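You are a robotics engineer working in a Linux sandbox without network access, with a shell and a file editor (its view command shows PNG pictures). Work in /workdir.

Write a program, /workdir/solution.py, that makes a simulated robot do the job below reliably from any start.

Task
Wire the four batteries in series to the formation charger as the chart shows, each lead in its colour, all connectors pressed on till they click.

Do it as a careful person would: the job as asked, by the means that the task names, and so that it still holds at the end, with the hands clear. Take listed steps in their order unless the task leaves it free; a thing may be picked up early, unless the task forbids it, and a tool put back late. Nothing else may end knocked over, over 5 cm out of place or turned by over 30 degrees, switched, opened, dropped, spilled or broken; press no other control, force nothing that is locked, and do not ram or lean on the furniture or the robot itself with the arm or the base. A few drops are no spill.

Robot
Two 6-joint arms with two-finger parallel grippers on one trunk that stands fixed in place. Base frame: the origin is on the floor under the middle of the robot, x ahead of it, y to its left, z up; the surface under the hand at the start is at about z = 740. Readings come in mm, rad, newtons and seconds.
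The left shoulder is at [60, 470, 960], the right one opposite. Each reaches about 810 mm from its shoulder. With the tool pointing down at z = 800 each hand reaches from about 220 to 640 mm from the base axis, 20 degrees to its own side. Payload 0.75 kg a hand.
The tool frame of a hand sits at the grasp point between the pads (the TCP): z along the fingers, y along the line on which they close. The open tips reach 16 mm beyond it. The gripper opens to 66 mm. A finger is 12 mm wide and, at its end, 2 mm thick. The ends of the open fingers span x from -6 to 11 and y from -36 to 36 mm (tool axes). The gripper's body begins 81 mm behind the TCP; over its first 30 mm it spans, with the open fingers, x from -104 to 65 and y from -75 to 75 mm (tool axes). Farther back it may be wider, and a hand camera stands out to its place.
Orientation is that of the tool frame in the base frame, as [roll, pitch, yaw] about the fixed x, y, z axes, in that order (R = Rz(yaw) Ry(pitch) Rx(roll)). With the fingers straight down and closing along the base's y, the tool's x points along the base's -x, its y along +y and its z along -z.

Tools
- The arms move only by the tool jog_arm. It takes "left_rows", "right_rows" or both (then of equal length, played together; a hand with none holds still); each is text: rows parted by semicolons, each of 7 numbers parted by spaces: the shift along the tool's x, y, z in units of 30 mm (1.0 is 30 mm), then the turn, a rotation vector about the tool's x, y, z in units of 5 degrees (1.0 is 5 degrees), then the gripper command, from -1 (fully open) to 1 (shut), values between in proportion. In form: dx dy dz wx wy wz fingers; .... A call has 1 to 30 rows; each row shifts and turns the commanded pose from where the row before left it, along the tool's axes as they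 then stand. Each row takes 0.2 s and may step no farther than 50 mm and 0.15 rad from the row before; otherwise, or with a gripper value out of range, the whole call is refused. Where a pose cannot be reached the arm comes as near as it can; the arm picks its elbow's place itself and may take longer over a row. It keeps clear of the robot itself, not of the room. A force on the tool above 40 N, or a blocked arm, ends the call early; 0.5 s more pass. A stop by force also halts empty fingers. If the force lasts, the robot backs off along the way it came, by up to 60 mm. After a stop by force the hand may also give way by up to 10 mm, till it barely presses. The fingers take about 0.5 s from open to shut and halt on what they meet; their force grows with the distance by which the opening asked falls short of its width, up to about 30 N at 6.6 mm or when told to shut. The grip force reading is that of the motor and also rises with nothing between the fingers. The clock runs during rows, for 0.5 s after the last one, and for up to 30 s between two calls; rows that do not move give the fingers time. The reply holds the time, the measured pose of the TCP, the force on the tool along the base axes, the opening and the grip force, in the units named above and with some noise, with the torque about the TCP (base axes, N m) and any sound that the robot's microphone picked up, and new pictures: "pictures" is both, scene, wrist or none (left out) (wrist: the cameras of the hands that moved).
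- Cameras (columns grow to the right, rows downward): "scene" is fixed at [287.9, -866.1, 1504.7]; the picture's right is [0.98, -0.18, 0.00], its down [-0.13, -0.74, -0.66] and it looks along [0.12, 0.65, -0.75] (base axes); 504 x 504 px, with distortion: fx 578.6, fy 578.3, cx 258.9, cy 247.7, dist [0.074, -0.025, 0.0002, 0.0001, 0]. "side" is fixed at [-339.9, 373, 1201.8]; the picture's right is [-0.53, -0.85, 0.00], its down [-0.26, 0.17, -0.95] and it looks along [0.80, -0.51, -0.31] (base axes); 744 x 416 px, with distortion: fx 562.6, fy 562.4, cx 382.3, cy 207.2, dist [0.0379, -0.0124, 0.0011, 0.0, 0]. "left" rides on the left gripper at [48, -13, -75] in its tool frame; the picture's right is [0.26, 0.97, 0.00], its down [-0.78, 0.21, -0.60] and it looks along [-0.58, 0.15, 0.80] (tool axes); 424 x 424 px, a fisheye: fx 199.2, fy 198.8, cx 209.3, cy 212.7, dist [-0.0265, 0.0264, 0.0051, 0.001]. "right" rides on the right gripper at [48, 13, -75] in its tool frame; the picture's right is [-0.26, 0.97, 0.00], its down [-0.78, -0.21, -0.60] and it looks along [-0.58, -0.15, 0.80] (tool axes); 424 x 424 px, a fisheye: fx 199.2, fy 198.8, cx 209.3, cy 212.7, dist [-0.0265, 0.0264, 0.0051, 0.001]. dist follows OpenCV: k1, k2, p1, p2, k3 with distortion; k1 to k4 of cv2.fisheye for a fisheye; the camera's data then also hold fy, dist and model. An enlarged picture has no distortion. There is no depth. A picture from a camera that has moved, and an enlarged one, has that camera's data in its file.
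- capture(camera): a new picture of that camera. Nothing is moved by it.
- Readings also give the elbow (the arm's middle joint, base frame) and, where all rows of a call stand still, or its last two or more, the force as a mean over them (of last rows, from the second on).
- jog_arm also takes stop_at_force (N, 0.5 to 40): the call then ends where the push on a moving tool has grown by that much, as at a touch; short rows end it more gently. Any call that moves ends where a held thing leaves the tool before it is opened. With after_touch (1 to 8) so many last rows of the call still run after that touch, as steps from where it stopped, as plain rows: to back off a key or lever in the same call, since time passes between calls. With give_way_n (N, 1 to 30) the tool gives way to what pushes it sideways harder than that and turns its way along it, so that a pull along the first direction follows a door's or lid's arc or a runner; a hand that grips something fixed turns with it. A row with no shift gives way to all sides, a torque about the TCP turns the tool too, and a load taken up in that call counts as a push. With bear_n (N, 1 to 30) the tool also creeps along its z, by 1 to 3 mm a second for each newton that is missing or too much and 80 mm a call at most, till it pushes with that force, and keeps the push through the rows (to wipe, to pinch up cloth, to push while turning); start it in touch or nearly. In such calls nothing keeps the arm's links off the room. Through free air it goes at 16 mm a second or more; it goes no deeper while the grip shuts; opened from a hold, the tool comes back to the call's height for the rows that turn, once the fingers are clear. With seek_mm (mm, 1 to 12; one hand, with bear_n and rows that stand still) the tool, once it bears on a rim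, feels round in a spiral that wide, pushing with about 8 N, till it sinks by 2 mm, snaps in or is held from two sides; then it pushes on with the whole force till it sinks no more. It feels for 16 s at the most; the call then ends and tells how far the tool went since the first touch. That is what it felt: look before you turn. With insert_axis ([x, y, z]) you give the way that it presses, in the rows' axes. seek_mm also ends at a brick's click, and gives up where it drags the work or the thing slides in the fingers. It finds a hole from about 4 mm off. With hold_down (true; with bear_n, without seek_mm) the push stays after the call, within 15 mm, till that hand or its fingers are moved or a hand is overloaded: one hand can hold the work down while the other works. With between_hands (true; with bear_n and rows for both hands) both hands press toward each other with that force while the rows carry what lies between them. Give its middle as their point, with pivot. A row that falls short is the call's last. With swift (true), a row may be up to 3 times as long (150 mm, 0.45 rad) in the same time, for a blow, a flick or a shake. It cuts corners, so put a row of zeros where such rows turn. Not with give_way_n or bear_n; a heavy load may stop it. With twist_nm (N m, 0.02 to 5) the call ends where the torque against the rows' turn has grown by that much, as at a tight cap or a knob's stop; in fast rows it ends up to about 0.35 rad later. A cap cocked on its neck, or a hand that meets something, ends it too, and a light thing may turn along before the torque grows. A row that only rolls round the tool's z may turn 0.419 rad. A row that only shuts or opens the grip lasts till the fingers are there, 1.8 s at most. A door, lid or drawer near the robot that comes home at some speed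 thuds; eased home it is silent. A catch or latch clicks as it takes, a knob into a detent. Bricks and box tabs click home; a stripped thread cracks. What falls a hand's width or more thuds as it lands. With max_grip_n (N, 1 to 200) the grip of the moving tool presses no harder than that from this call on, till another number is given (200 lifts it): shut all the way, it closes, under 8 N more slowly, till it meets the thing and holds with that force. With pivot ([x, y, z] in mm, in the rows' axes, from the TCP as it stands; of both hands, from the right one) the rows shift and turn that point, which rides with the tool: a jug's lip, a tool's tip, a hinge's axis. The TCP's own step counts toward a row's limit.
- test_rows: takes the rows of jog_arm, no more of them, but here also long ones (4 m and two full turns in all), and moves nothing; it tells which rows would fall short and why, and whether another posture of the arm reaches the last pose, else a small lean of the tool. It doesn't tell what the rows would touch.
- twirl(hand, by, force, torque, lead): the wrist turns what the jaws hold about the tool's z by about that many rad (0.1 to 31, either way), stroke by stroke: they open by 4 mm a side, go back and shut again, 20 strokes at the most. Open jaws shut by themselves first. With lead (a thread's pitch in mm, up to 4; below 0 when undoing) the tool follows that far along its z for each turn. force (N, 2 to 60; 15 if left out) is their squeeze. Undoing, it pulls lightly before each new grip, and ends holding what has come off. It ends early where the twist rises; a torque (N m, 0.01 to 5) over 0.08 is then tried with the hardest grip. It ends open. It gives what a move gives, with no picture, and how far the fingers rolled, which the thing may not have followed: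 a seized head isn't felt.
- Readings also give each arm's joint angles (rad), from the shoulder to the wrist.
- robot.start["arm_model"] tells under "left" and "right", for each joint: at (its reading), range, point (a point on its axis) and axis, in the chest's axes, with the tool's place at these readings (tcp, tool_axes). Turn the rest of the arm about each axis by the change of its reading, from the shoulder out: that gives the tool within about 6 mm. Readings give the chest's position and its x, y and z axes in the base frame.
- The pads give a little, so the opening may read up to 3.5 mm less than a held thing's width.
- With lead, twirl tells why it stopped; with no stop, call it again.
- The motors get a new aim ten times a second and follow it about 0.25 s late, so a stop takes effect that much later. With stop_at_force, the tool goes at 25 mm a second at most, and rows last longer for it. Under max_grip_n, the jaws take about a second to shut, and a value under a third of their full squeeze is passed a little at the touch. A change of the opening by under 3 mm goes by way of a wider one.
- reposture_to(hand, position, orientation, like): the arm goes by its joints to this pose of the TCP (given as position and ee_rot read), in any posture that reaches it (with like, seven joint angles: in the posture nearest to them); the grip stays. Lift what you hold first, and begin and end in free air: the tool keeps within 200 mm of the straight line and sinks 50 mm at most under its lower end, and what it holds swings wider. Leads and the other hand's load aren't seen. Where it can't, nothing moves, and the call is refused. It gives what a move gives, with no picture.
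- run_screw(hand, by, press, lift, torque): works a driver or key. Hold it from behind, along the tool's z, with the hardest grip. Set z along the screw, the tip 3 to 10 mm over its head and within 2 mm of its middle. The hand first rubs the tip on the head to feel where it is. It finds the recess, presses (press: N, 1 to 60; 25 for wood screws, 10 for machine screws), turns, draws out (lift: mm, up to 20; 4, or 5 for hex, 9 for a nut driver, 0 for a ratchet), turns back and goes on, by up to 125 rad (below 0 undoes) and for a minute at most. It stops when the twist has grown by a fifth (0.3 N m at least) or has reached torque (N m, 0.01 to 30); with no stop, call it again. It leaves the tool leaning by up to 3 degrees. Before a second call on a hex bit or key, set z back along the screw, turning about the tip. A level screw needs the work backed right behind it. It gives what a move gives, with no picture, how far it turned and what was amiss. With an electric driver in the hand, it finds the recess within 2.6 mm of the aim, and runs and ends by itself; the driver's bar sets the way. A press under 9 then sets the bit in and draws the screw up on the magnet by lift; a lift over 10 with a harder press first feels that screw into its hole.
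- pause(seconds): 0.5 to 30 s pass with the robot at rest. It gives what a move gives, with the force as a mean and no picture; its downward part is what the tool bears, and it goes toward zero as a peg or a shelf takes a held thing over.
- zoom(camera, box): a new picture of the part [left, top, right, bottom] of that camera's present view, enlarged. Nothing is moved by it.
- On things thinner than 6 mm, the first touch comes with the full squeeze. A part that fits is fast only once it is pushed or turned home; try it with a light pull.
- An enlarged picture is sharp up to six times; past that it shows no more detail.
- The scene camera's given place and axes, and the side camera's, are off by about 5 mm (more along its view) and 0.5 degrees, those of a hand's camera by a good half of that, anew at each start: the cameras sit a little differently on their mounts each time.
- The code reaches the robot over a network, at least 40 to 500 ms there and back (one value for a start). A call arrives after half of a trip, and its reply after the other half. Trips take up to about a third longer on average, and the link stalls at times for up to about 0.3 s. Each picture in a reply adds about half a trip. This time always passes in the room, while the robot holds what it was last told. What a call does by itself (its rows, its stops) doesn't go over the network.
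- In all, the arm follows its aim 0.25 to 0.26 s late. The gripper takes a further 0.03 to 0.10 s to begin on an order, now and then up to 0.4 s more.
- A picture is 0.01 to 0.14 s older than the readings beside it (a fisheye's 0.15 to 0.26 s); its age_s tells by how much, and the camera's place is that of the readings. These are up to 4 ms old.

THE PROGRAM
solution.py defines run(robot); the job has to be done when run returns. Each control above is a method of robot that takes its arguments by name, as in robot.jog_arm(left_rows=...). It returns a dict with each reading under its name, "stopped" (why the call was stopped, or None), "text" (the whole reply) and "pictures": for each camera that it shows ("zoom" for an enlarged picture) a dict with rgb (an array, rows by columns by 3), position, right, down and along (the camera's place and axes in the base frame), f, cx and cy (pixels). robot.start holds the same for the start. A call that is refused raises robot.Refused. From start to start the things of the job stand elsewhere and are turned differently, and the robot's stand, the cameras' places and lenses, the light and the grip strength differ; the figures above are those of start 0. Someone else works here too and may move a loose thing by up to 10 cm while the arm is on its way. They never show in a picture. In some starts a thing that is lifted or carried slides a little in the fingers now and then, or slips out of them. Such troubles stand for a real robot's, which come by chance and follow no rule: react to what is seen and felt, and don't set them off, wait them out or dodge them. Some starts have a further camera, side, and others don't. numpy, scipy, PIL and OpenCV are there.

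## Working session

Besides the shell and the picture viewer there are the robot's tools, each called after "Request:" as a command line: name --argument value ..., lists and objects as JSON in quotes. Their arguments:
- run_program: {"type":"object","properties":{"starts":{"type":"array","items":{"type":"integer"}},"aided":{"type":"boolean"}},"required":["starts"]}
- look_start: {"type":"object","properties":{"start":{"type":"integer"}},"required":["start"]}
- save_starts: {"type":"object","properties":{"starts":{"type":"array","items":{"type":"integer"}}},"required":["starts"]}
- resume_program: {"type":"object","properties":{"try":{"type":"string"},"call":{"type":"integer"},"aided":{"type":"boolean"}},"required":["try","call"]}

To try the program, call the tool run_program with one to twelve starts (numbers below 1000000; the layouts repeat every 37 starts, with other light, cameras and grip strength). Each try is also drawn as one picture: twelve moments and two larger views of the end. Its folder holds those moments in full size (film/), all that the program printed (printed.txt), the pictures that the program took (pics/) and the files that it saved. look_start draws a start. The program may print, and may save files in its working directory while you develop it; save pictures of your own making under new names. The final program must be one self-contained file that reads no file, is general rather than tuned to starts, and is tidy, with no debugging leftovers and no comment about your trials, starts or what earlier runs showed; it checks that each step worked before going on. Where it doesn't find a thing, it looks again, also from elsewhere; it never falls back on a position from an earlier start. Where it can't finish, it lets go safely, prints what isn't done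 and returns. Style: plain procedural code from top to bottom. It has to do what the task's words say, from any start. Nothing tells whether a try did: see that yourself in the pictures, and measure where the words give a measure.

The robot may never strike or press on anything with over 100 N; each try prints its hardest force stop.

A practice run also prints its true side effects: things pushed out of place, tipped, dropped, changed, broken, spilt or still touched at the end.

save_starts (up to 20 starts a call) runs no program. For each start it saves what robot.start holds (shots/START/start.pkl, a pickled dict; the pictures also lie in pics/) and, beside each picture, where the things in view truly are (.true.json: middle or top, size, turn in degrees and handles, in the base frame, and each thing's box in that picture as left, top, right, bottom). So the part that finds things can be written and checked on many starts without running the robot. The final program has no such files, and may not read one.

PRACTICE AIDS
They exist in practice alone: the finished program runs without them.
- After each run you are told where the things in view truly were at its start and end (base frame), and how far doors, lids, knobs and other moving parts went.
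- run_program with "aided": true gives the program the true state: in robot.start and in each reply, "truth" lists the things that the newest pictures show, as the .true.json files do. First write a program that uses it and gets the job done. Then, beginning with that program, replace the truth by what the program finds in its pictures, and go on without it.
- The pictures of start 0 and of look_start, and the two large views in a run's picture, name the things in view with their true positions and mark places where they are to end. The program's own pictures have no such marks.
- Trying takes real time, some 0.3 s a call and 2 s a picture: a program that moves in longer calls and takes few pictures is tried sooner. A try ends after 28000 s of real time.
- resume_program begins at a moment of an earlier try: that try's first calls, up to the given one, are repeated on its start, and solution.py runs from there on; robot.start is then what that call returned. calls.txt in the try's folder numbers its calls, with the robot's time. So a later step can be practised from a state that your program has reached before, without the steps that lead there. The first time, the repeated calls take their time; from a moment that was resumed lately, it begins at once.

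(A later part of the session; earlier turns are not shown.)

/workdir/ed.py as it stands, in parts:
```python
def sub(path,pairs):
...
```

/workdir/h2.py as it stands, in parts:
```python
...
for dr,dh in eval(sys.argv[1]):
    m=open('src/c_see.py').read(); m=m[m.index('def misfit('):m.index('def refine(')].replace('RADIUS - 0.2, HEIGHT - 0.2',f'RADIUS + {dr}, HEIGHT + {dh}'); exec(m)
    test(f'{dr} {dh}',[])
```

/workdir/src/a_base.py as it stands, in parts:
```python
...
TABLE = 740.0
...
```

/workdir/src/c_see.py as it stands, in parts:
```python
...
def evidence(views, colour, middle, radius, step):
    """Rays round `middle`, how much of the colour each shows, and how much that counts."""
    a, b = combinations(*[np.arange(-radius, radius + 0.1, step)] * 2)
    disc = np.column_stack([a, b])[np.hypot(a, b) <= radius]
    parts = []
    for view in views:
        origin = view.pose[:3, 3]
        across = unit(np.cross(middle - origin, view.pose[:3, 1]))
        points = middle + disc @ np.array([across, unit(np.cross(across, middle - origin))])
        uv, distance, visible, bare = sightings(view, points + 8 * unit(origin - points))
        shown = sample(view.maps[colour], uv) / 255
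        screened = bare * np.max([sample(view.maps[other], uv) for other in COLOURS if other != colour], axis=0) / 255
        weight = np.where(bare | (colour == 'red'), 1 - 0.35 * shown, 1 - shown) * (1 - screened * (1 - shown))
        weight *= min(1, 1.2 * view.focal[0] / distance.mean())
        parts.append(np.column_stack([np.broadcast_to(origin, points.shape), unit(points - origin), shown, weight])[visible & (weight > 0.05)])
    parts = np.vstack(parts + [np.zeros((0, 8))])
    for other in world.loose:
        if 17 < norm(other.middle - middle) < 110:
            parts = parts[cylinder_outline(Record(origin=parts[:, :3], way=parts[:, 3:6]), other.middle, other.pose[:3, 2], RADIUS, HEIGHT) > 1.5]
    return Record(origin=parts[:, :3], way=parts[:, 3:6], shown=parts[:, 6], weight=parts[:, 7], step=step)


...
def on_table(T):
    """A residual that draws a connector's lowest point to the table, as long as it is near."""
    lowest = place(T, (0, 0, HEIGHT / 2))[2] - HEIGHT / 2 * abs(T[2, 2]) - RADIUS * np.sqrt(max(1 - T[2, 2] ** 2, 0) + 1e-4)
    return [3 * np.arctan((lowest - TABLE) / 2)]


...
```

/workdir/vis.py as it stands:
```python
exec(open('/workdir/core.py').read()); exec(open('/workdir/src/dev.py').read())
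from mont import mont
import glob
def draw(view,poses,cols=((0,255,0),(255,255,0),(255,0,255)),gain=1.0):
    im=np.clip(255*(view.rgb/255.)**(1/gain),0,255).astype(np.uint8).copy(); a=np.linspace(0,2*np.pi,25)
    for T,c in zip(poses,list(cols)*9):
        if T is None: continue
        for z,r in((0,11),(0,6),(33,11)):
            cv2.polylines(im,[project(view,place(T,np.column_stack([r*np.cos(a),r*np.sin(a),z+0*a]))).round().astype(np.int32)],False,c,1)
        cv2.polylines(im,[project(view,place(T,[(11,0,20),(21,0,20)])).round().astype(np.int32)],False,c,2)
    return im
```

```bash
cd /workdir; cat src/e_act.py
```

```text
# ---------------------------------------------------------------- handling

def holds(arm):
    return abs(world.reply[arm.name + '_width'] - 2 * RADIUS + 1) < 2.2


def centred(held):
    """A connector's pose in the tool's frame, as the shut fingers leave it."""
    axis = held[:3, 2]
    R = Rotation.from_rotvec(np.cross(axis, unit(axis * (1, 0, 1)))).as_matrix() @ held[:3, :3]
    pinched = place(held, (0, 0, (PINCH - held[:3, 3]) @ axis))
    return pose(pinched * (1, 0, 1) - R[:, 2] * ((PINCH - held[:3, 3]) @ axis), R)


def take(arm, connector, grasp):
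    """Shuts the fingers on a connector; gives its pose in the tool's frame, or None."""
    goal = connector.pose @ grasp
    stand_off = next((T for T in (shifted(goal @ pose((0, 0, -50)), rise * UP) for rise in (30, 15)) if slack(arm, solve(arm, T)) > 0), goal @ pose((0, 0, -50)))
    world.failed_grasps.append(goal)
    make_way(arm)
    arm.opening = PICK_OPENING
    if not (travel(arm, solve(arm, stand_off), 25) and glide(arm, goal @ pose((0, 0, -50))) and glide(arm, goal @ pose((0, 0, -27)), rest=2)):
        return None
    seen = connector.pose if connector.post else last_look(arm, connector)
    if seen is not None:
        goal = seen @ grasp
        settle(arm, goal @ pose((0, 0, -22)), PINCH, 1.0)
        glide(arm, goal @ pose((0, 0, -12)), 6)
        if settle(arm, goal @ pose((0, 0, -11)), PINCH, 1.8) < 4 and glide(arm, goal @ pose((0, 0, -2)), 6):
            if norm(tool(arm)[:3, 3] - goal[:3, 3]) < 9 and settle(arm, goal, PINCH, 0.6) < 2.4:
                grip(arm, 0, 5)
                if holds(arm):
                    return centred(inverse(tool(arm)) @ seen)
    let_go(arm)
    return None


def lift(arm):
    """Lifts what the fingers have taken; lets go if it doesn't come along."""
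    if glide(arm, shifted(tool(arm), 32 * UP), 8, force=0) and holds(arm):
        world.failed_grasps.pop()
        return True
    let_go(arm)
    return False


def let_go(arm):
    """Opens the fingers and draws the hand back."""
    grip(arm, PICK_OPENING, 4)
    start = tool(arm)
    goals = [shifted(start @ pose((0, 0, -back)), rise * UP) for back, rise in ((50, 0), (35, 10), (20, 25), (0, 40), (-15, 50))]
    for goal in sorted(goals, key=lambda goal: slack(arm, solve(arm, goal)) < 0):
        if glide(arm, goal, 10):
            break
    if slack(arm, solve(arm, shifted(tool(arm), 30 * UP))) > 0:
        glide(arm, shifted(tool(arm), 30 * UP), 20)


def reach_with(arm, q, point, target):
    """Sets the first three of these joint angles so that a point of the tool comes to `target`."""
    q = q.copy()
    for _ in range(8):
        at = place(forward(arm, q), point)
        J = (place(forward(arm, q[:, None] + 1e-4 * np.eye(6)[:3]), point) - at[:, None]) / 1e-4
        step = np.linalg.solve(J @ np.swapaxes(J, 1, 2) + 50 * np.eye(3), J @ (target - at)[..., None])[..., 0]
        q[:, :3] = np.clip(q[:, :3] + np.clip(step, -0.3, 0.3), (JOINT_LOW + arm.offset)[:3], (JOINT_HIGH + arm.offset)[:3])
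    return q


def load_clearance(arm, q, held, post=None):
    """The least gap between the room and the arm with the connector that it holds."""
    T = forward(arm, q)
    points = place(T @ held, [(0, 0, 6), (0, 0, 27)])
    load = np.minimum(room_distance(points, post), loose_distance(points)).min(-1) - 12
    return np.minimum(np.minimum(body_clearance(arm, q, post) - 4, finger_clearance(T, 2 * RADIUS, post)), load)


def carry(arm, held, goal, anchor, post=None, vias=()):
    """Takes the held connector to the tool pose `goal`, clear of everything and within its cable's length of `anchor`.

    The cable's root goes by way of `vias`; the wrist turns at the first of them, where the cable hangs down from the hand.
    """
    ends, point = np.array([joints(arm), solve(arm, goal)]), place(held, CABLE_HANGS)
    a, b = place(forward(arm, ends), point)
    paths = [(34.0 * bool(vias) + 0.015 * norm(b - a), np.vstack([ends[:1], straight(arm, goal)]))]
    for height in (0, 805, 877, 892, 912, 935, 965):
        over_a, over_b = (shifted_to(p, max(height, p[2])) for p in (a, b))
        for penalty, detour in [(0.5, [])] if not vias else [(0.5, [vias[0], *vias]), (30.0, [])]:
            corners, leg = np.array([a, over_a, *detour, over_b, b]), 2 if detour else 1
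            part = np.linspace(0, len(corners) - 1, 16 * len(corners) - 15)
            line = np.column_stack([np.interp(part, np.arange(len(corners)), column) for column in corners.T])
            for choice, window in enumerate(((leg, leg + 1), (leg - 0.7, leg + 0.7), (leg + 0.3, len(corners) - 1.9))):
                q = reach_with(arm, ends[0] + ramp(part, *window)[:, None] * (ends[1] - ends[0]), point, line)
                short = norm(place(forward(arm, q), point) - line).max()
                paths.append((penalty + 0.3 * choice + 0.02 * short + 0.015 * norm(np.diff(corners, axis=0)).sum(), np.vstack([q[:-1], ends[1:]])))
    best = None
    for cost, q in paths:
        if slack(arm, q).min() > -0.08 and abs(np.diff(q, axis=0)).max() < 0.6 and (best is None or cost < best[0]):
            gaps, line = load_clearance(arm, q, held, post), place(forward(arm, q), point)
            needed = np.minimum(12, np.minimum(gaps[0] + 0.15 * norm(line - a), gaps[-1] + 0.15 * norm(line - b)))
            stretch = cable_needed(anchor, line) if anchor is not None else np.zeros(1)
            cost += 2 * max((needed - gaps).max(), 0) + 0.5 * max(stretch.max() - max(stretch[0], stretch[-1], CABLE_LENGTH - 10), 0)
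            if best is None or cost < best[0]:
                best = cost, q, gaps.min() - min(gaps[0], gaps[-1], 2)
    return best is not None and best[2] > -2 and follow(arm, best[1], 20.0, rest=2) and holds(arm)


def show_pose(arm, held, anchor, goal):
    """A tool pose, if possible on the way to `goal`, at which the hand's camera sees bare table behind the held connector."""
    now, point = tool(arm), place(held, (0, 0, HEIGHT / 2))
    here = place(now, point)
    x, y, z, pitch, roll, yaw = combinations(*[[0, -30, 30, -70, 70, -120, 120]] * 2, [790, 830, 880], [0, -0.4, 0.4], [0, -0.4, 0.4], [0, -0.7, 0.7])
    R, spots = turn(2, yaw) @ now[:3, :3] @ turn(1, pitch) @ turn(0, roll), np.column_stack([here[0] + x, here[1] + y, z])
    T = pose(spots - R @ point, R)
    cameras, q = place(T, arm.mount[:3, 3]), solve(arm, T)
    stretch = np.maximum(cable_needed(anchor, spots) - max(CABLE_LENGTH - 15, cable_needed(anchor, here[None])[0]), 0)
    cost = 0.002 * (norm(spots - here) + norm(spots - goal)) + 0.25 * (abs(pitch) + abs(roll) + abs(yaw)) + 0.04 * stretch
    others = np.vstack([np.zeros((1, 3))] + [np.vstack([other.middle, *([] if other.cable is None else other.cable)]) for other in world.loose])
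    for across in np.array([(0, 0, 0), (22, 0, 8), (-22, 0, -8), (0, 16, 0), (0, -16, 0)]):
        way = unit(place(T, point + across) - cameras)
        ground = cameras + way * ((TABLE + 5 - cameras[:, 2]) / np.minimum(way[:, 2], -1e-3))[:, None]
        local = place(inverse(world.fixture), ground)[:, :2]
        bare = np.isinf(fixture_range(cameras, way)) & np.all((local > BENCH[0]) & (local < (220, BENCH[1][1])), -1)
        cost += 0.6 * ~bare + 0.12 * (cKDTree(others).query(ground)[0] < 18)
    cost[slack(arm, q) < 0.05] = np.inf
    chosen = np.argsort(cost)[:400]
    cost = cost[chosen] + shortfall(np.nan_to_num(load_clearance(arm, q[chosen], held)), 14, 7)
    return T[chosen[cost.argmin()]] if np.isfinite(cost.min()) else now


def lower_on_post(arm, post, heading, held):
    """Lets the held connector feel its way on to the post; gives the tool's pose on the seat, or None after lifting it off again."""
    seated, mouth, clicks = seat_pose(post, heading) @ inverse(held), held[:3, 3], world.clicks
    for height in (10, 6, 3):
        creep(arm, shifted(seated, (POST_TOP - SEAT + height) * UP), mouth)
    if settle(arm, shifted(seated, (POST_TOP - SEAT + 3) * UP), mouth, 1.6) < 4:
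        lower = forward(arm, solve(arm, shifted(tool(arm), -5 * UP)) - arm.offset)
        axis = unit((inverse(forward(arm, arm.read)) @ lower)[:3, 3])
        note(world.robot.jog_arm(**{arm.name + '_rows': '0 0 0 0 0 0 1;0 0 0 0 0 0 1'}, bear_n=7, seek_mm=7, insert_axis=axis.tolist()))
        arm.aim, arm.way, arm.lead = arm.read, np.zeros(6), np.zeros(6)
        off = place(tool(arm), mouth) - place(seated, mouth)
        if world.clicks > clicks or (norm(off[:2]) < 6 and off[2] < 8):
            return shifted(seated, off * (1, 1, 0) * min(1, 2 / (norm(off[:2]) + 0.01)))
    for _ in range(6):
        if place(tool(arm), mouth)[2] < POST_TOP + 12:
            glide(arm, shifted(tool(arm), 7 * UP), 4)
    return None


def bear_down(arm, seated, most, centring=0.0):
    """Presses harder and harder, with up to `most` newtons, till a click is heard or the tool leaves its pose `seated`.

    It steers against a sideways drift by the share `centring`.
    """
    clicks, steer = world.clicks, np.zeros(2)
    for force in np.arange(8, most + 10, 4):
        off = tool(arm)[:3, 3] - seated[:3, 3]
        steer -= centring * off[:2]
        if world.clicks > clicks or off[2] < -5 or norm(off[:2]) > 8:
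            break
        if not follow(arm, [solve(arm, shifted(seated, (*steer, off[2] - 0.5)))], rest=2, force=force) or felt(arm)[2] > most:
            break
    follow(arm, [joints(arm)], force=4)


def press_top(arm, post):
    """Presses a connector that sits loose on its post home with the shut fingertips."""
    lean = np.radians([0, 12, -12, 24, -24, 35, -35, 45, -45])
    G = grasp_pose(0, lean, HEIGHT + 3.5 * np.cos(lean) + 4.5 * abs(np.sin(lean)))
    cost, q = seat_costs(arm, post, G)
    kind, heading = np.unravel_index((cost + 0.1 * np.nan_to_num(abs(q - joints(arm)).max(-1))).argmin(), cost.shape)
    seated, clicks = seat_pose(post, HEADINGS[heading]) @ G[kind], world.clicks
    arm.opening = 0
    if np.isfinite(cost.min()) and travel(arm, solve(arm, shifted(seated, 35 * UP)), 20):
        glide(arm, shifted(seated, 20 * UP), 8)
        settle(arm, shifted(seated, 14 * UP), PINCH, 1.0)
        glide(arm, shifted(seated, 2 * UP), 3, force=2)
        if world.clicks == clicks:
            bear_down(arm, seated, 26, 0.6)
        glide(arm, shifted(tool(arm), 45 * UP), 12)


def bring_down(arm, held, goal, anchor):
    """Takes the held connector to just over the tool pose `goal`, at which it is on the table; tells whether it got there."""
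    vias = [anchor + 125 * UP] if abs(solve(arm, goal) - joints(arm))[5] > 1.6 else []
    if not (holds(arm) and carry(arm, held, shifted(goal, 22 * UP), anchor, vias=vias)):
        return False
    return glide(arm, shifted(goal, 2 * UP), 6, force=0) and norm(tool(arm)[:3, 3] - goal[:3, 3]) < 15


def set_down(arm, held, link, anchor, busy):
    """Puts the held connector on the table, away from the place `busy`, and lets go."""
    for goal in resting_poses(arm, held, anchor, busy)[:12:2]:
        if bring_down(arm, held, goal, anchor):
            creep(arm, goal, PINCH, force=1)
            break
    for end in ends_on(link):
        end.far_end = shifted_to(place(tool(arm) @ held, (0, 0, HEIGHT / 2)), TABLE + RADIUS)
    let_go(arm)


def pivot(arm, held, link, post, anchor):
    """Lets the table turn the held connector between the pads if it can be plugged better then; gives its pose in the tool's frame."""
    for attempt in range(3):
        cost = seating_cost(arm, post, held)
        able = holds(arm) and cost > PIVOT_COST + 0.5 and place(inverse(held), PINCH)[2] < 15
        plans = [plan for plan in pivot_plans(arm, held, post, anchor) if plan[0] + PIVOT_COST / 2 < cost] if able else []
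        if not plans:
            break
        _, poses, expected = plans[min(3 * attempt, len(plans) - 1)]
        swung = bring_down(arm, held, poses[0], anchor) and follow(arm, solve(arm, poses), 4, force=6)
        for force in (9, 12, 15):
            if swung and tool(arm)[2, 3] > poses[-1, 2, 3] + 1.5 and felt(arm)[2] < 20:
                follow(arm, solve(arm, poses[-1:]), rest=2, force=force)
        glide(arm, shifted(tool(arm), 35 * UP), 8, force=0)
        held = check_hold(arm, expected if swung else held, link, post, anchor)[0]
    return held


def check_hold(arm, held, link, post, anchor):
    """The held connector's pose in the tool's frame, and whether a picture bears it out."""
    if not holds(arm):
        return held, False
    carry(arm, held, show_pose(arm, held, anchor, seat_pose(post, 0, POST_TOP + 25)[:3, 3]), anchor)
    seen = look_in_hand(arm, link.colour, held)
    return (held, False) if seen is None else (seen, True)


def choose_heading(arm, held, link, post, anchor):
    """The best heading of the boot on `post`, and the tool's pose over the post for it."""
    cost, q = (value[0] for value in seat_costs(arm, post, inverse(held)[None]))
    cost = cost + boot_costs(link, post, anchor) + 0.05 * np.nan_to_num(abs(q[:, 5] - joints(arm)[5]))
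    heading = HEADINGS[cost.argmin()]
    return heading, seat_pose(post, heading, POST_TOP + 16) @ inverse(held) if np.isfinite(cost.min()) else None


def lay(arm, held, wrist, source, spot):
    """Lifts the held connector till its lead's other end, now at `source`, hangs free, and lowers that end on to `spot`.

    The wrist ends up turned as it is for the tool pose `wrist`.
    """
    track, point = np.vstack([np.linspace(tool(arm)[:3, 3], source, 20), np.linspace(source, spot, 20)]), place(held, CABLE_HANGS)
    height = CABLE_LENGTH + (945 if fixture_distance(shifted_to(track, TABLE + RADIUS)).min() < 3 else 825)
    q = reach_with(arm, solve(arm, wrist)[None], point, spot[None] + (CABLE_LENGTH + 5) * UP)[0]
    return holds(arm) and carry(arm, held, forward(arm, q), None, vias=[shifted_to(source, height), shifted_to(spot, height)])


def plug(arm, held, link, post, anchor):
    """Puts the held connector on `post` and presses it home; its lead's other end is at `anchor`. Tells whether it got on."""
    heading, hover = choose_heading(arm, held, link, post, anchor)
    vias = [anchor + 125 * UP, place(seat_pose(post, heading), (85, 0, 70))] if ends_on(link) else []
    if hover is None or not holds(arm) or not carry(arm, held, hover, anchor, post, vias):
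        return False
    clicks = world.clicks
    seated = lower_on_post(arm, post, heading, held)
    if seated is None:
        return False
    if world.clicks == clicks:
        bear_down(arm, seated, 20)
    world.plugged[post] = connector_at(seat_pose(post, heading), link.colour, post, far_end=anchor, bystanders=[other.middle for other in world.loose])
    let_go(arm)
    for _ in range(2):
        if world.clicks == clicks:
            press_top(arm, post)
    world.plugged[post].clicked = world.clicks > clicks
    return True
```

```bash
cd /workdir; cat src/f_job.py src/z_run.py src/dev.py src/hooks.py
```

```text
# ---------------------------------------------------------------- the job

def done(link):
    return sum(end.clicked for end in ends_on(link)) == 2


def count_loose(colour):
    return sum(2 - len(ends_on(link)) for link in LINKS if link.colour == colour)


def observe(colour):
    """Finds the loose connectors of a colour, and their cables; looks farther while some are missing."""
    near, far = ('right', 'left') if colour == 'black' else ('left', 'right')
    views, count = [], count_loose(colour)
    for stage, side in enumerate((near, 'strips', far)):
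        views += survey(LOOKOUTS[side])
        world.loose = []
        found = find_connectors(views, colour, count, [753])
        if stage and len(found) < count:
            found = find_connectors(views, colour, count, [753, 775, 795, 815])
        if len(found) == count:
            break
    for other in COLOURS:
        if other != colour and count_loose(other) and (stage or 'black' not in (colour, other)):
            find_connectors(views, other, count_loose(other), [753])
    for name in {connector.colour for connector in world.loose}:
        pair_up(views, name)
    return found


def mismatch(connector, end):
    """What speaks against a connector being on the lead of a plugged `end`: it isn't where that was left, or it was there before."""
    if end.post is None:
        return 0.0
    return min((norm(connector.middle - end.far_end) / 35) ** 2, 12) - 6 + 25 * any(norm(connector.middle - spot) < 7 for spot in end.bystanders)


def pair_up(views, colour):
    """Gives each loose connector of a colour its lead's other end, how sure that is, and the course of its cable."""
    loose = [connector for connector in world.loose if connector.colour == colour]
    ends = loose + [ends_on(link)[0] for link in LINKS if link.colour == colour and len(ends_on(link)) == 1]
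    cables = trace_cables(views, colour, ends) if len(ends) > 1 else {}
    ways = sorted((sum(cables[one, other][0] + mismatch(ends[one], ends[other]) - 24 for one, other in pairs), pairs)
                  for pairs in pairings(list(range(len(ends))), count_loose(colour) - len(loose)))
    for pair in ways[0][1]:
        cost, course = cables[pair]
        for one, other in (pair, pair[::-1]):
            ends[one].partner = ends[other]
            ends[one].sureness = min([total - ways[0][0] for total, pairs in ways if pair not in pairs], default=99)
            ends[one].cable = np.linspace(course[:-1], course[1:], 3, endpoint=False).reshape(-1, 3) if cost < 15 else None


def bare_posts(posts, distances):
    """Those of these posts whose bright tops show in pictures from above."""
    views = survey([POSTS[post] for post in posts], POST_TOP, distances)
    marks = [tuple(mark[:2]) for match in filter(None, map(match_posts, views)) for mark in match.marks]
    return [post for post in posts if POSTS[post] in marks]


def check_posts():
    """Strikes off the connectors whose posts show bare, and do so again at a second look."""
    for post in bare_posts(bare_posts(list(world.plugged), (190, 230)), (150, 175)):
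        del world.plugged[post]


def best_option(link, connectors):
    """The best choice of connector, arm, grasp and post for the next end of a link; None if there is no way.

    A connector is plugged as it is picked, or pivoted in the fingers first; failing that, it is laid down elsewhere.
    """
    posts, kinds, options = [post for post in link.posts if post not in world.plugged], grasps(), []
    for arm in world.arms:
        picks = [(connector, *pick_costs(arm, connector, kinds)) for connector in connectors if norm(connector.middle - arm.shoulder) < 780]
        for post in posts if picks else ():
            seats = seat_costs(arm, post, kinds.poses[0, kinds.direct])
            for connector, pick, q in picks:
                anchor, rest = (ends_on(link)[0].middle, 0.0) if ends_on(link) else choose_spot(arm, link, post, connector)
                plugging = plugging_costs(kinds, q, seats, boot_costs(link, post, anchor))
                costs = pick + np.minimum(np.minimum(plugging, PIVOT_COST + pivoting_costs(kinds, plugging)), 7 + 0.4 * (abs(kinds.lean) - 1.3) ** 2)
                options.append(Record(arm=arm, connector=connector, post=post, anchor=anchor, rest=rest, cost=costs.min(),
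                                      grasp=kinds.poses.reshape(-1, 4, 4)[costs.argmin()]))
    return min((option for option in options if np.isfinite(option.cost)), key=lambda option: option.cost + option.rest, default=None)


def in_a_heap(link, option, source):
    """Whether the held lead, whose other end is at `source`, shares the place where that end is to be laid with another of its colour."""
    others = [other.middle for other in world.loose if other.colour == link.colour and other is not option.connector.partner]
    own = min(norm(source - option.anchor), norm(option.connector.middle - option.anchor))
    return link.colour == 'black' and link.clearings < 3 and own < 120 and any(norm(other - option.anchor) < 70 for other in others)


def deliver(link, option, held, source):
    """Plugs the held connector, or else puts it down.

    A first end's partner, now at `source`, is laid where it is easy to find, or out of the way if this lead isn't to be plugged yet.
    """
    arm, post, first = option.arm, option.post, not ends_on(link)
    anchor, hover = source if first else option.anchor, None
    if not (first and in_a_heap(link, option, source)):
        held = pivot(arm, held, link, post, anchor)
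        hover = choose_heading(arm, held, link, post, option.anchor)[1]
    if first:
        spot, wrist = (parking_spot(arm, source, option.anchor), tool(arm)) if hover is None else (option.anchor, hover)
        link.setbacks, link.clearings = 0, link.clearings + (hover is None)
        world.tried.append(spot)
        anchor = spot if lay(arm, held, wrist, source, spot) else source
    for _ in range(0 if hover is None else 4):
        if plug(arm, held, link, post, anchor):
            return
        held, seen = check_hold(arm, held, link, post, anchor)
        if not seen:
            break
        held = pivot(arm, held, link, post, anchor)
    set_down(arm, held, link, anchor, option.anchor)


def advance(link):
    """Looks for the next end of a link on the table, takes it and delivers it."""
    connectors = observe(link.colour)
    if ends_on(link):
        connectors = [connector for connector in connectors if connector.partner is ends_on(link)[0] and connector.sureness > 5]
    else:
        connectors = [connector for connector in connectors if connector.partner is None or connector.partner.post is None]
    option = best_option(link, connectors)
    if option is None:
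        link.setbacks += MOST_SETBACKS
        return
    connector = option.connector
    for end in ends_on(link):
        end.far_end = connector.middle
    if not examine(option.arm, connector):
        world.phantoms.append(connector.middle)
        option = None
    option = option and best_option(link, [connector])
    link.setbacks += 1 if option else 2
    world.tried.append(connector.middle)
    held = option and take(option.arm, connector, option.grasp)
    if held is not None and lift(option.arm):
        world.loose = [other for other in world.loose if other is not connector]
        deliver(link, option, held, (connector.partner or connector).middle)


def replug(link, end):
    """Pulls an end off its post and plugs it anew: it hasn't clicked, or its lead's other end can't be had where it lies."""
    observe(link.colour)
    del world.plugged[end.post]
    option, pops = best_option(link, [end]), world.pops
    held = option and take(option.arm, end, option.grasp)
    if held is not None and lift(option.arm):
        deliver(link, option, held if end.clicked else check_hold(option.arm, held, link, end.post, end.far_end)[0], end.far_end)
        return
    world.plugged[end.post], link.setbacks = end, MOST_SETBACKS - 1
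    if held is not None:
        end.clicked = world.pops == pops
    check_posts()


def wire(link):
    """Works on a link till both its ends have clicked or the tries are used up."""
    world.loose, world.tried, world.failed_grasps, world.phantoms = [], [], [], []
    for _ in range(12):
        ends, pops = sorted(ends_on(link), key=lambda end: end.clicked), world.pops
        if done(link):
            return
        link.spots = link.spots or {post: laying_spots(link, post) for post in link.posts}
        if ends and (not ends[0].clicked or link.setbacks >= MOST_SETBACKS):
            replug(link, ends[0])
        else:
            advance(link)
            if world.pops > pops:
                check_posts()


def set_up(robot):
    """Finds the batteries, calibrates both arms and finds the chart; tells whether that worked."""
    world.robot, world.arms = robot, [new_arm(name, robot.start) for name in ('left', 'right')]
    note(robot.start)
    for arm in world.arms:
        resume(arm)
        park(arm)
    first, views = find_fixture() or find_fixture(), []
    for arm in sorted(world.arms, key=lambda arm: arm is not first):
        make_way(arm)
        more = first and (calibrate_arm(arm) or calibrate_arm(arm))
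        if not more:
            return False
        views += more
    for view in views:
        aim_view(view)
        classify(view)
    find_chart(views + survey(LOOKOUTS['strips']))
    return True


def run(robot):
    if set_up(robot):
        observe('blue')
        charger_links = sorted(LINKS[:2], key=lambda link: covering(link, [other for other in world.loose if other.colour != link.colour]))
        for _ in range(3):
            for link in charger_links + LINKS[2:]:
                wire(link)
            check_posts()
            if all(map(done, LINKS)):
                break
    for arm in world.arms:
        park(arm)
    for link in LINKS:
        if not done(link):
            print(f'Not done: the {link.colour} lead from {link.posts[0]} to {link.posts[1]}.')
import os,re,pickle,time
np.set_printoptions(precision=2,suppress=True,linewidth=200)
def startno():
    m=re.search(r'start(\d+)',os.getcwd()); return int(m.group(1)) if m else 0
DOWN=np.diag([-1.,1,-1])
def ori(yaw,tilt,roll=0): return turn(2,np.radians(yaw))@turn(1,-np.radians(tilt))@turn(0,np.radians(roll))@DOWN
def boot(robot):
    world.robot=robot; world.arms=[new_arm(h,robot.start) for h in('left','right')]; world.matches=[]; world.fixture=None
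    note(robot.start)
    for a in world.arms: resume(a)
def cons(r,col=''): return [t for t in r['truth'] if t['name'].endswith(col+' connector')]
def cal(robot,which=('right','left')):
    boot(robot)
    for a in world.arms: park(a)
    first=find_fixture(); V=[]
    for a in sorted(world.arms,key=lambda a:a is not first):
        if a.name in which: V+=calibrate_arm(a)
        park(a)
    for a in world.arms: print(a.name,np.degrees(a.offset).round(1),a.mount_error[:3].round(1),[(len(m.marks),round(float(np.sqrt((m.miss**2).mean())),2)) for m in world.matches if m.view.arm is a])
    print('fixture',world.fixture[:2,3],np.degrees(world.fixture[1,0]).round(2),world.reply['time'])
    return V
def save(name,*x):
    w=dict(vars(world)); w['robot']=None; w['reply']={k:v for k,v in w['reply'].items() if k!='pictures'}
    pickle.dump((w,*x),open(name,'wb'))
def restore(name,robot=None):
    w,*x=pickle.load(open(name,'rb')); vars(world).update(w); world.robot=robot
    return x
LIMIT=2100
_run=run
TRUTH={}
def fmt(x):
    if isinstance(x,np.ndarray) and x.shape==(4,4): return 'T'+str(x[:3,3].round(1))
    if isinstance(x,Record): return getattr(x,'name',None) or (desc(x.pose) if hasattr(x,'pose') else '')
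    if isinstance(x,(list,tuple)): return ''
    return str(x)
def loc(p): return place(inverse(world.fixture),p)
def desc(T):
    m=loc(place(T,(0,0,16.5)))
    return f"({m[0]:.1f},{m[1]:.1f},{m[2]:.1f}) tilt {np.degrees(np.arccos(np.clip(T[2,2],-1,1))):.0f} top@{np.degrees(np.arctan2(T[1,2],T[0,2])):.0f} boot@{np.degrees(np.arctan2(T[1,0],T[0,0])):.0f}/{np.degrees(np.arcsin(T[2,0])):.0f}"
def gdesc(G):
    H=inverse(G); p=place(G,PINCH); z=G[:3,2]
    return f"lean {np.degrees(np.arctan2(G[2,0],-G[2,2])):.0f} s {p[2]:.1f} off {np.hypot(*p[:2]):.1f} around {np.degrees(np.arctan2(-G[0,1],G[1,1])):.0f}"
def truth(p):
    if not TRUTH.get('t'): return ''
    o=np.append(np.round((world.fixture[:2,3]-(25,0))/50)*50+(25,0),0)
    t=min(TRUTH['t'],key=lambda t:norm(t['centre']-o-loc(p)))
    return f"| true {t['centre']-o} err {(loc(p)-(t['centre']-o)).round(1)} tilt {t['tilt']} yaw {t['yaw']}"
def log(*a): print(f"[{world.reply['time']:.0f}s #{NC[0]}]",*a)
NC=[0]; SAVED=[]
def hook(name,after):
    f=globals()[name]
    def g(*a,**k):
        t0=time.process_time(); r=f(*a,**k); dt=time.process_time()-t0
        m=after(r,*a,**k)
        if m is not None: log(name,m,f'cpu {dt:.0f}' if dt>4 else '')
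        return r
    globals()[name]=g
def keep(tag,*x):
    m=world.matches; world.matches=[]; o=[a.optics for a in world.arms]
    for a in world.arms: a.optics=a.optics and Record(**{**vars(slim(a.optics)),'rgb':np.zeros((424,424,0))})
    save(f'{NC[0]:04d}_{tag}.pkl',*x,TRUTH.get('t')); world.matches=m
    for a,v in zip(world.arms,o): a.optics=v
LAST={}
def slim(v):
    w=Record(**vars(v))
    for k in('maps','hand','reach','bare','gaps'): vars(w).pop(k,None)
    return w
def a_obs(r,col):
    return col+''.join(f"\n      {c.colour[:3]} {desc(c.pose)} flaw {c.flaw:.2f} -> {None if c.partner is None else (loc(c.partner.middle)[:2].round(),round(float(c.sureness),1),c.cable is not None)}" for c in world.loose)
hook('observe',a_obs)
def a_find(r,views,col): keep('find_'+col,[slim(v) for v in views])
hook('pair_up',a_find)
hook('best_option',lambda o,l,c:f'NONE of {len(c)}' if o is None else f"{o.cost:.2f}+{o.rest:.2f} {o.arm.name} {loc(o.connector.middle)[:2].round()} {o.post} {gdesc(o.grasp)}  anchor {loc(o.anchor)[:2].round()}")
def a_insp(r,arm,t,*a): LAST['insp']=LAST.get('insp',[])+r
hook('inspect',a_insp)
def a_ex(r,arm,c):
    V=LAST.pop('insp',[]); keep('exam',[slim(v) for v in V],c.colour,c.middle); return f"{r} {desc(c.pose)} flaw {c.flaw:.2f} views {len(V)} {truth(c.middle)}"
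hook('examine',a_ex)
def a_cu(r,*a): LAST['cu']=r
hook('close_up',a_cu)
def a_ll(r,arm,c):
    keep('last',slim(LAST['cu']),c.colour,c.pose); return 'gone' if r is None else f"{(place(r,(0,0,16.5))-c.middle).round(1)}"
hook('last_look',a_ll)
hook('grip',lambda r,arm,o,*a:f"{o} -> {r}" if o==0 else None)
def a_pick(r,arm,c,g):
    LAST['held']=r; return 'FAILED' if r is None else gdesc(inverse(r))+f" q {joints(arm).round(2)}"
hook('take',a_pick)
hook('lift',lambda r,arm:None if r else 'FAILED')
hook('pivot',lambda r,arm,held,l,p,a:None if r is held and seating_cost(arm,p,r)<2 else ('UNCHANGED' if r is held else gdesc(inverse(r)))+f' cost {seating_cost(arm,p,r):.1f}')
hook('bring_down',lambda r,arm,h,g,a:None if r else f'FAILED {(tool(arm)[:3,3]-g[:3,3]).round(1)}')
hook('pivot_plans',lambda r,arm,held,*a:f"{len(r)} "+(f"{r[0][0]:.1f} {gdesc(inverse(r[0][2]))} at {desc(r[0][1][-1]@r[0][2])}" if r else ''))
hook('in_a_heap',lambda r,*a:'HEAP' if r else None)
_settle=settle
def settle(arm,goal,point,tol):
    global creep
    c0=creep; L=[]
    def creep(*a,**k):
        L.append((place(tool(arm),point)-place(goal,point)).round(1)); return c0(*a,**k)
    try: r=_settle(arm,goal,point,tol)
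    finally: creep=c0
    if r>2.3: log('settle',round(r,1),tol,*L,'F',world.reply[arm.name+'_ft_force'])
    return r
hook('lay',lambda r,arm,held,w,s,spot:f"{r} from {loc(s)[:2].round()} to {loc(spot)[:2].round()} root at {loc(place(tool(arm)@held,CABLE_HANGS)).round()}")
hook('check_posts',lambda r:str(list(world.plugged)))
hook('plug',lambda r,arm,held,l,p,a:p+' '+('OFF' if p not in world.plugged else 'CLICKED' if world.plugged[p].clicked else 'UNCLICKED'))
hook('replug',lambda r,l,e:'done '+e.post)
hook('resting_poses',lambda r,arm,held,*a:desc(r[0]@held) if r else 'NONE')
def a_ih(r,arm,col,h):
    keep('hand',slim(LAST['cu']),col,h,r)
    if r is None: return 'NO FIT '+truth(place(tool(arm)@h,(0,0,16.5)))
    LAST['held']=r; T=tool(arm)@r
    return f"{gdesc(inverse(r))} mouth moved {(r[:3,3]-h[:3,3]).round(1)} now {desc(T)} {truth(place(T,(0,0,16.5)))}"
hook('look_in_hand',a_ih)
hook('carry',lambda r,arm,h,*a,**k:None if r else f"FAILED w {world.reply[arm.name+'_width']}")
TR=[]
def traced(name):
    f=globals()[name]
    def g(arm,*a):
        global send
        s0=send; L=[]; post=a[0] if isinstance(a[0],str) else LAST.get('post'); LAST['post']=post; held=LAST['held']
        def send(arm,aims,rest=1):
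            r=s0(arm,aims,rest); e=loc((tool(arm)@held)[:3,3] if name!='press_top' else place(tool(arm),(2.9,0,16)))-(*POSTS[post],0); f=world.reply.get(arm.name+'_mean force')
            L.append(f"({e[0]:.1f},{e[1]:.1f},{e[2]:.1f}"+(f"|{f[2]:.0f}" if f is not None else '')+f"{'*' if world.reply.get('heard') else ''})"); return r
        pre=''
        if name=='lower_on_post':
            c0=world.clicks
            T=tool(arm)@held; m=place(T,(0,0,16.5))
            if TRUTH.get('t'): close_up(arm,m,32)
            pre=f"q {joints(arm).round(2)} {desc(T)} {truth(m)}\n      "
        try: r=f(arm,*a)
        finally: send=s0
        if name=='lower_on_post':
            T=tool(arm)@held; L.append(f" END {(loc(T[:3,3])-(*POSTS[post],0)).round(1)} {'CLICK' if world.clicks>c0 else ''} {LAST.get('seek')}")
        log(name,post,'FAILED' if r is None and name=='lower_on_post' else '',pre+''.join(L)); return r
    globals()[name]=g
for n in('lower_on_post','bear_down','press_top'): traced(n)
hook('resume',lambda r,arm:LAST.get('text') if world.matches else None)
_send=send
def send(arm,aims,rest=1):
    r=_send(arm,aims,rest)
    if len(aims): LAST['text']=f"lead {((arm.aim-arm.read)*1e3).round()} q {arm.read.round(2)}"
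    return r
hook('set_down',lambda r,*a:'done')
hook('sight_fixture',lambda r,arm,reach:f'{arm.name} {len(world.matches[-1].marks) if r[1] else 0}' if reach>100 else None)
hook('travel',lambda r,*a,**k:None if r else 'FAILED')
hook('find_chart',lambda r,*a:f"{loc(world.chart[:3,3]).round()} {world.chart_width} fixture {world.fixture[:2,3].round(1)} res {np.mean([norm(m.miss).mean() for m in world.matches]):.2f} n {len(world.matches)}")
class Rb:
    def __init__(s,robot): s.robot=robot; s.start=robot.start
    def __getattr__(s,k):
        if k=='Refused': return s.robot.Refused
        def f(**kw):
            if world.reply and world.reply['time']>LIMIT: raise TimeoutError
            r=getattr(s.robot,k)(**kw); NC[0]+=1
            if 'seek_mm' in kw: LAST['seek']=str(r['stopped']).split('):')[-1].split('; the comm')[0][:40]+str([l.split(':')[1] for l in r['text'].split('\n') if 'first touch' in l])
            if r.get('truth') and r.get('pictures'): TRUTH['t']=[t for t in r['truth'] if 'connector' in t['name']] or TRUTH.get('t')
            if world.reply and 'seek_mm' not in kw and (r.get('stopped') or (r.get('heard') and 'snap' not in str(r['heard']))): log('!!',k,r.get('stopped'),r.get('heard'))
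            return r
        return f
def run(robot):
    import sys,traceback; sys.stdout=open('log.txt','w',buffering=1)
    try: _run(Rb(robot))
    except Exception: print(traceback.format_exc())
    log('END',sum(getattr(e,'clicked',0) for e in world.plugged.values()),'clicked; cpu',round(time.process_time()))
```

```bash
cd /workdir; cat h5.py; cat ed.py; cat lg.sh; cat h4.py | head -50; python3 h5.py runs/027_start112/0133_exam.pkl
```

```text
import sys
exec(open('vis.py').read())
V,col,m,T=restore(sys.argv[1]); V=[classify(v) for v in V]
print([(c.colour,place(inverse(world.fixture),c.middle).round()) for c in world.loose])
c=fit_connector(V,col,m); print(place(inverse(world.fixture),c.middle),c.flaw,c.margin,np.degrees(np.arccos(c.pose[2,2])))
mont([draw(v,[c.pose]) for v in V]+[np.dstack([v.maps[col],v.bare//2,v.hand//2]) for v in V],'view/a.png',len(V),330)
def sub(path,pairs):
    s=open(path).read()
    for a,b in pairs:
        if isinstance(a,tuple):
            i=s.index(a[0]); j=s.index(a[1],i) if a[1] else len(s); s=s[:i]+b+s[j:]
        else:
            assert s.count(a)==1,(path,a,s.count(a)); s=s.replace(a,b)
    open(path,'w').write(s)
#!/bin/bash
# compact log: lg.sh run start [from] [to]
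awk -v a=${3:-0} -v b=${4:-99999} '/^\[[0-9]+s/{t=substr($1,2)+0} t>=a&&t<=b' runs/$1_start$2/log.txt | sed -e 's/it sank and bears again, or is held fro/sank/' -e 's/ off 0.0//' -e 's/ cpu [0-9]*$//'
exec(open('h1.py').read().split("if __name__")[0])
import sys
NEW='''def misfit(seen, T, softness, boot=True):
    outside = cylinder_outline(seen, place(T, (0, 0, HEIGHT / 2 - %s * boot)), T[:3, 2], RADIUS - 0.2 - %s * boot, HEIGHT - 0.2 - %s * boot)
    if boot:
        outside = np.minimum(outside, cylinder_outline(seen, place(T, (BOOT_END - 5, 0, BOOT_LEVEL)), T[:3, 0], BOOT_RADIUS, 10))
    return (0.5 - 0.5 * np.tanh(outside / softness) - seen.shown) * seen.weight * seen.step
'''
EX=[]
for f in sorted(glob.glob('runs/027_start*/*_exam.pkl'))[::2]:
    V,col,m,T=restore(f); EX.append((dict(vars(world)),[classify(v) for v in V],col,m,T))
def table(name):
    E=[]
    for w,V,col,m,T in EX:
        vars(world).update(w); c=fit_connector(V,col,m)
        if c is None or c.flaw>1.3: continue
        o=np.append(np.round((world.fixture[:2,3]-(25,0))/50)*50+(25,0),0); l=place(inverse(world.fixture),c.middle)
        t=min(T,key=lambda t:norm(t['centre']-o-l)); e=l-(t['centre']-o)
        E.append([e@c.pose[:3,2],norm(e),abs(np.degrees(np.arccos(c.pose[2,2]))-t['tilt']),c.margin,c.flaw])
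    E=np.array(E); print(name,'table',len(E),'mean',E.mean(0).round(2),'sd',E.std(0).round(2),'min margin',np.sort(E[:,3])[:4].round(),flush=True)
for a in eval(sys.argv[1]):
    exec(NEW%a)
    if any(a): test(str(a),[])
    table(str(a))
[('blue', array([ 38., 407., 745.])), ('red', array([ 70., 330., 796.]))]
[ 37.05 407.2  746.15] 0.36433349189102365 38.19388451464363 119.08797669711991
```

View /workdir/view/a.png

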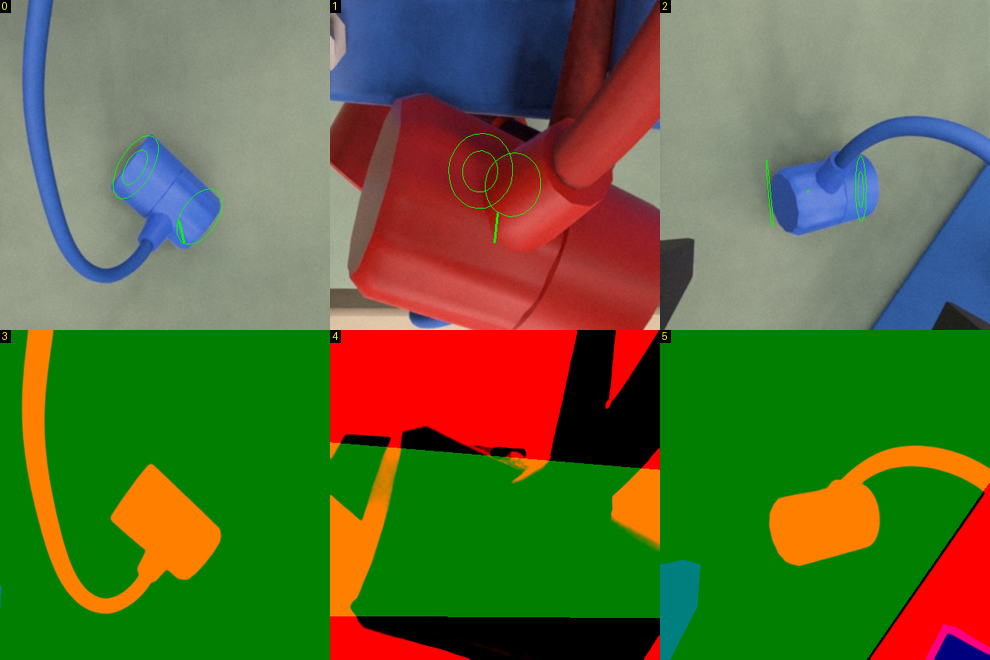

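```bash
cd /workdir; python3 - <<'E'
from ed import sub
sub('src/c_see.py',[("        weight *= min(1, 1.2 * view.focal[0] / distance.mean())\n","        weight *= min(1, 1.2 * view.focal[0] / distance.mean()) * (screened.mean() < 0.45)\n"),
("    return [3 * np.arctan((lowest - TABLE) / 2)]","    return [3 * np.arctan((lowest - TABLE) / 2), min(lowest - TABLE + 2, 0)]")])
E
./build.sh; python3 h5.py runs/027_start112/0133_exam.pkl; cat fake.py | head -150
```

```text
[('blue', array([ 38., 407., 745.])), ('red', array([ 70., 330., 796.]))]
[ 37.81 407.79 751.55] 0.047471810468040526 31.225450195410517 90.12870730004666
import sys,json,pickle,traceback
exec(open('core.py').read()); exec(open('src/z_run.py').read()); exec(open('src/dev.py').read())
def truth_of(s):
    T={}
    for f in('scene','left','right','side'):
        try: L=json.load(open(f'shots/{s}/pics/000_{f}.true.json'))['things']
        except: continue
        for t in L: T[(t['name'],tuple(t['centre']))]=t
    return list(T.values())
FIXES=json.load(open('fixes.json'))
SIM=Record()
def setup(s,seed=0):
    start=pickle.load(open(f'shots/{s}/start.pkl','rb')); world.arms=[new_arm(h,start) for h in('left','right')]
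    world.plugged={}; world.failed_grasps=[]; world.tried=[]; world.phantoms=[]; world.clicks=world.pops=0; world.loose=[]; world.reply={'time':0,'left_ft_force':[0,0,0],'right_ft_force':[0,0,0],'left_width':66,'right_width':66}
    for a in world.arms: a.read=a.aim=solve(a,pose(a.shoulder+(260,0,110),DOWN)); a.parked=True
    world.fixture=pose((*FIXES[str(s)],0)); T=truth_of(s); ch=([t for t in T if 'chart' in t['name']]+[dict(centre=world.fixture[:3,3]+(330,50,0),yaw=-90)])[0]
    world.chart=pose((*ch['centre'][:2],0),turn(2,np.radians(ch['yaw']+90)))@pose((-96,0,0)); world.chart_width=235
    SIM.rng=np.random.default_rng(seed+s); SIM.con=[]; SIM.held=None; SIM.gap=99
    L=[]
    for f in('scene','left','right','side'):
        try: A=json.load(open(f'shots/{s}/pics/000_{f}.true.json'))['things']
        except: continue
        for k,t in enumerate(A):
            P=A[k+1:k+3]
            if 'lead' in t['name'] and len(P)==2 and all('connector' in p['name'] for p in P) and P[0]['centre'] not in [l['centre'] for l in L]: L+=P
    for t in L:
        R=turn(2,np.radians(t['yaw']))@turn(0,np.radians(t['tilt'])*SIM.rng.choice([-1,1]))
        P=pose(t['centre'],R)@pose((0,0,-16.5)); SIM.con.append(connector_at(P,t['name'].split()[0],flaw=.1,sureness=99,on=None))
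    for k,c in enumerate(SIM.con): c.mate=SIM.con[k^1]
    for l in LINKS: l.spots=None; l.setbacks=l.clearings=0
def setp(c,P): c.pose=P; c.middle=place(P,(0,0,16.5))
FAULT=float(os.environ.get('FAULT',0))
def send(arm,aims,rest=1):
    arm.parked=False
    if len(aims):
        assert np.isfinite(aims).all()
        arm.aim=aims[-1]; arm.read=arm.aim-sag(arm,arm.aim)-arm.way*arm.play-arm.lead; world.reply['time']+=0.2*len(aims); SIM.path=np.array(aims)
    world.reply['time']+=.7+.2*rest
    if arm.opening==0 and SIM.held is None and not len(aims):
        c=min(SIM.con,key=lambda c:norm(c.middle-tool(arm)[:3,3])); SIM.held=c,inverse(tool(arm))@c.pose,arm; world.reply[arm.name+'_width']=21; c.on=None
    elif SIM.held and SIM.held[2] is arm:
        c,H,_=SIM.held; setp(c,tool(arm)@H)
        if arm.opening>0: SIM.held=None; world.reply[arm.name+'_width']=arm.opening
    return True
def resume(arm): arm.lead=np.zeros(6)
def observe(col):
    world.loose=[c for c in SIM.con if c.on is None]
    for c in world.loose: c.partner=world.plugged[c.mate.on] if c.mate.on else c.mate
    return [c for c in world.loose if c.colour==col and SIM.rng.random()>=FAULT]
def examine(arm,c): make_way(arm); return SIM.rng.random()>=FAULT
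def last_look(arm,c): return c.pose
def look_in_hand(arm,col,h):
    SIM.held=SIM.held[0],h,arm; return h
def check_posts(): pass
def lower_on_post(arm,post,heading,held):
    if SIM.rng.random()<FAULT: return None
    T=seat_pose(post,heading)@inverse(held); glide(arm,T); SIM.held[0].on=post; return T
def bear_down(*a): world.clicks+=SIM.rng.random()>=max(.3,2*FAULT)**(1 if FAULT or a[2]<25 else 9)
_lay=lay
def lay(arm,held,wrist,source,spot):
    r=_lay(arm,held,wrist,source,spot); P=place(forward(arm,SIM.path-sag(arm,SIM.path[0]))@held,CABLE_HANGS)
    hi=P[P[:,2]>P[:,2].max()-25]
    SIM.info=f"{r} {loc(source)[:2].round()}->{loc(spot)[:2].round()} top {P[:,2].max():.0f} near src {norm((hi-source)[:,:2]).min():.0f} end off {norm(P[-1]-spot-225*UP):.0f} rows {len(P)}"
    if r:
        p=SIM.held[0].mate; w=unit((world.fixture[:3,3]-spot)[:2]); s=spot+np.append(w*SIM.rng.uniform(0,20)+SIM.rng.normal(size=2)*8,0)
        top=SIM.rng.uniform(-np.pi,np.pi); R=turn(2,top)@turn(1,np.pi/2); side=np.sign(R[:2,1]@w)
        setp(p,pose(s,R@turn(2,np.pi-side*SIM.rng.uniform(0,1.8)))@pose((0,0,-16.5)))
    return r
h=open('src/hooks.py').read(); exec(h[:h.index('def keep')]); 
OUT=[]
def log(*a): OUT.append(' '.join(map(str,a)))
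hook('best_option',lambda o,l,c:'NONE' if o is None else f"{o.cost:.2f}+{o.rest:.2f} {o.arm.name} {desc(o.connector.pose)} {o.post} {gdesc(o.grasp)} " if len(c)==1 and not (OUT and OUT[-1].startswith('best')) else None)
hook('lay',lambda r,*a:SIM.info); hook('pivot_plans',lambda r,*a:f"{len(r)} "+(f"{r[0][0]:.1f} {gdesc(inverse(r[0][2]))} at {desc(r[0][1][-1]@r[0][2])}" if r else 'FAILED')); hook('replug',lambda r,*a:'REPLUG'); hook('resting_poses',lambda r,arm,held,*a:desc(r[0]@held) if r else 'FAILED')
hook('carry',lambda r,*a,**k:None if r else 'FAILED'); hook('travel',lambda r,*a:None if r else 'FAILED'); hook('take',lambda r,*a:'FAILED' if r is None else None); hook('plug',lambda r,a,h,l,p,x:p+(f" boot {np.degrees(np.arctan2(*world.plugged[p].pose[1::-1,0])):.0f}" if p in world.plugged else ' FAILED')); hook('glide',lambda r,*a,**k:None if r else 'FAILED')
if __name__=='__main__':
  for s in map(int,sys.argv[2:]):
    setup(s); OUT.clear(); t0=time.time()
    if len(SIM.con)<10: print(s,'only',len(SIM.con)); continue
    try:
        observe('blue')
        for link in sorted(LINKS[:2], key=lambda link: covering(link, [other for other in world.loose if other.colour != link.colour]))+LINKS[2:]: wire(link)
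    except Exception: OUT.append(traceback.format_exc())
    n=sum(map(done,LINKS))
    print('==',s,FIXES[str(s)],'done',n,'moves',sum('resting' in o for o in OUT),'pivots',sum('pivot_plans' in o for o in OUT),'replugs',sum('REPLUG' in o for o in OUT),'fails',sum('FAILED' in o for o in OUT),f'{time.time()-t0:.0f}s',flush=True)
    if sys.argv[1]=='v' or (sys.argv[1]=='f' and (n<5 or any('FAILED' in o for o in OUT))): print('\n'.join(OUT),flush=True)
```

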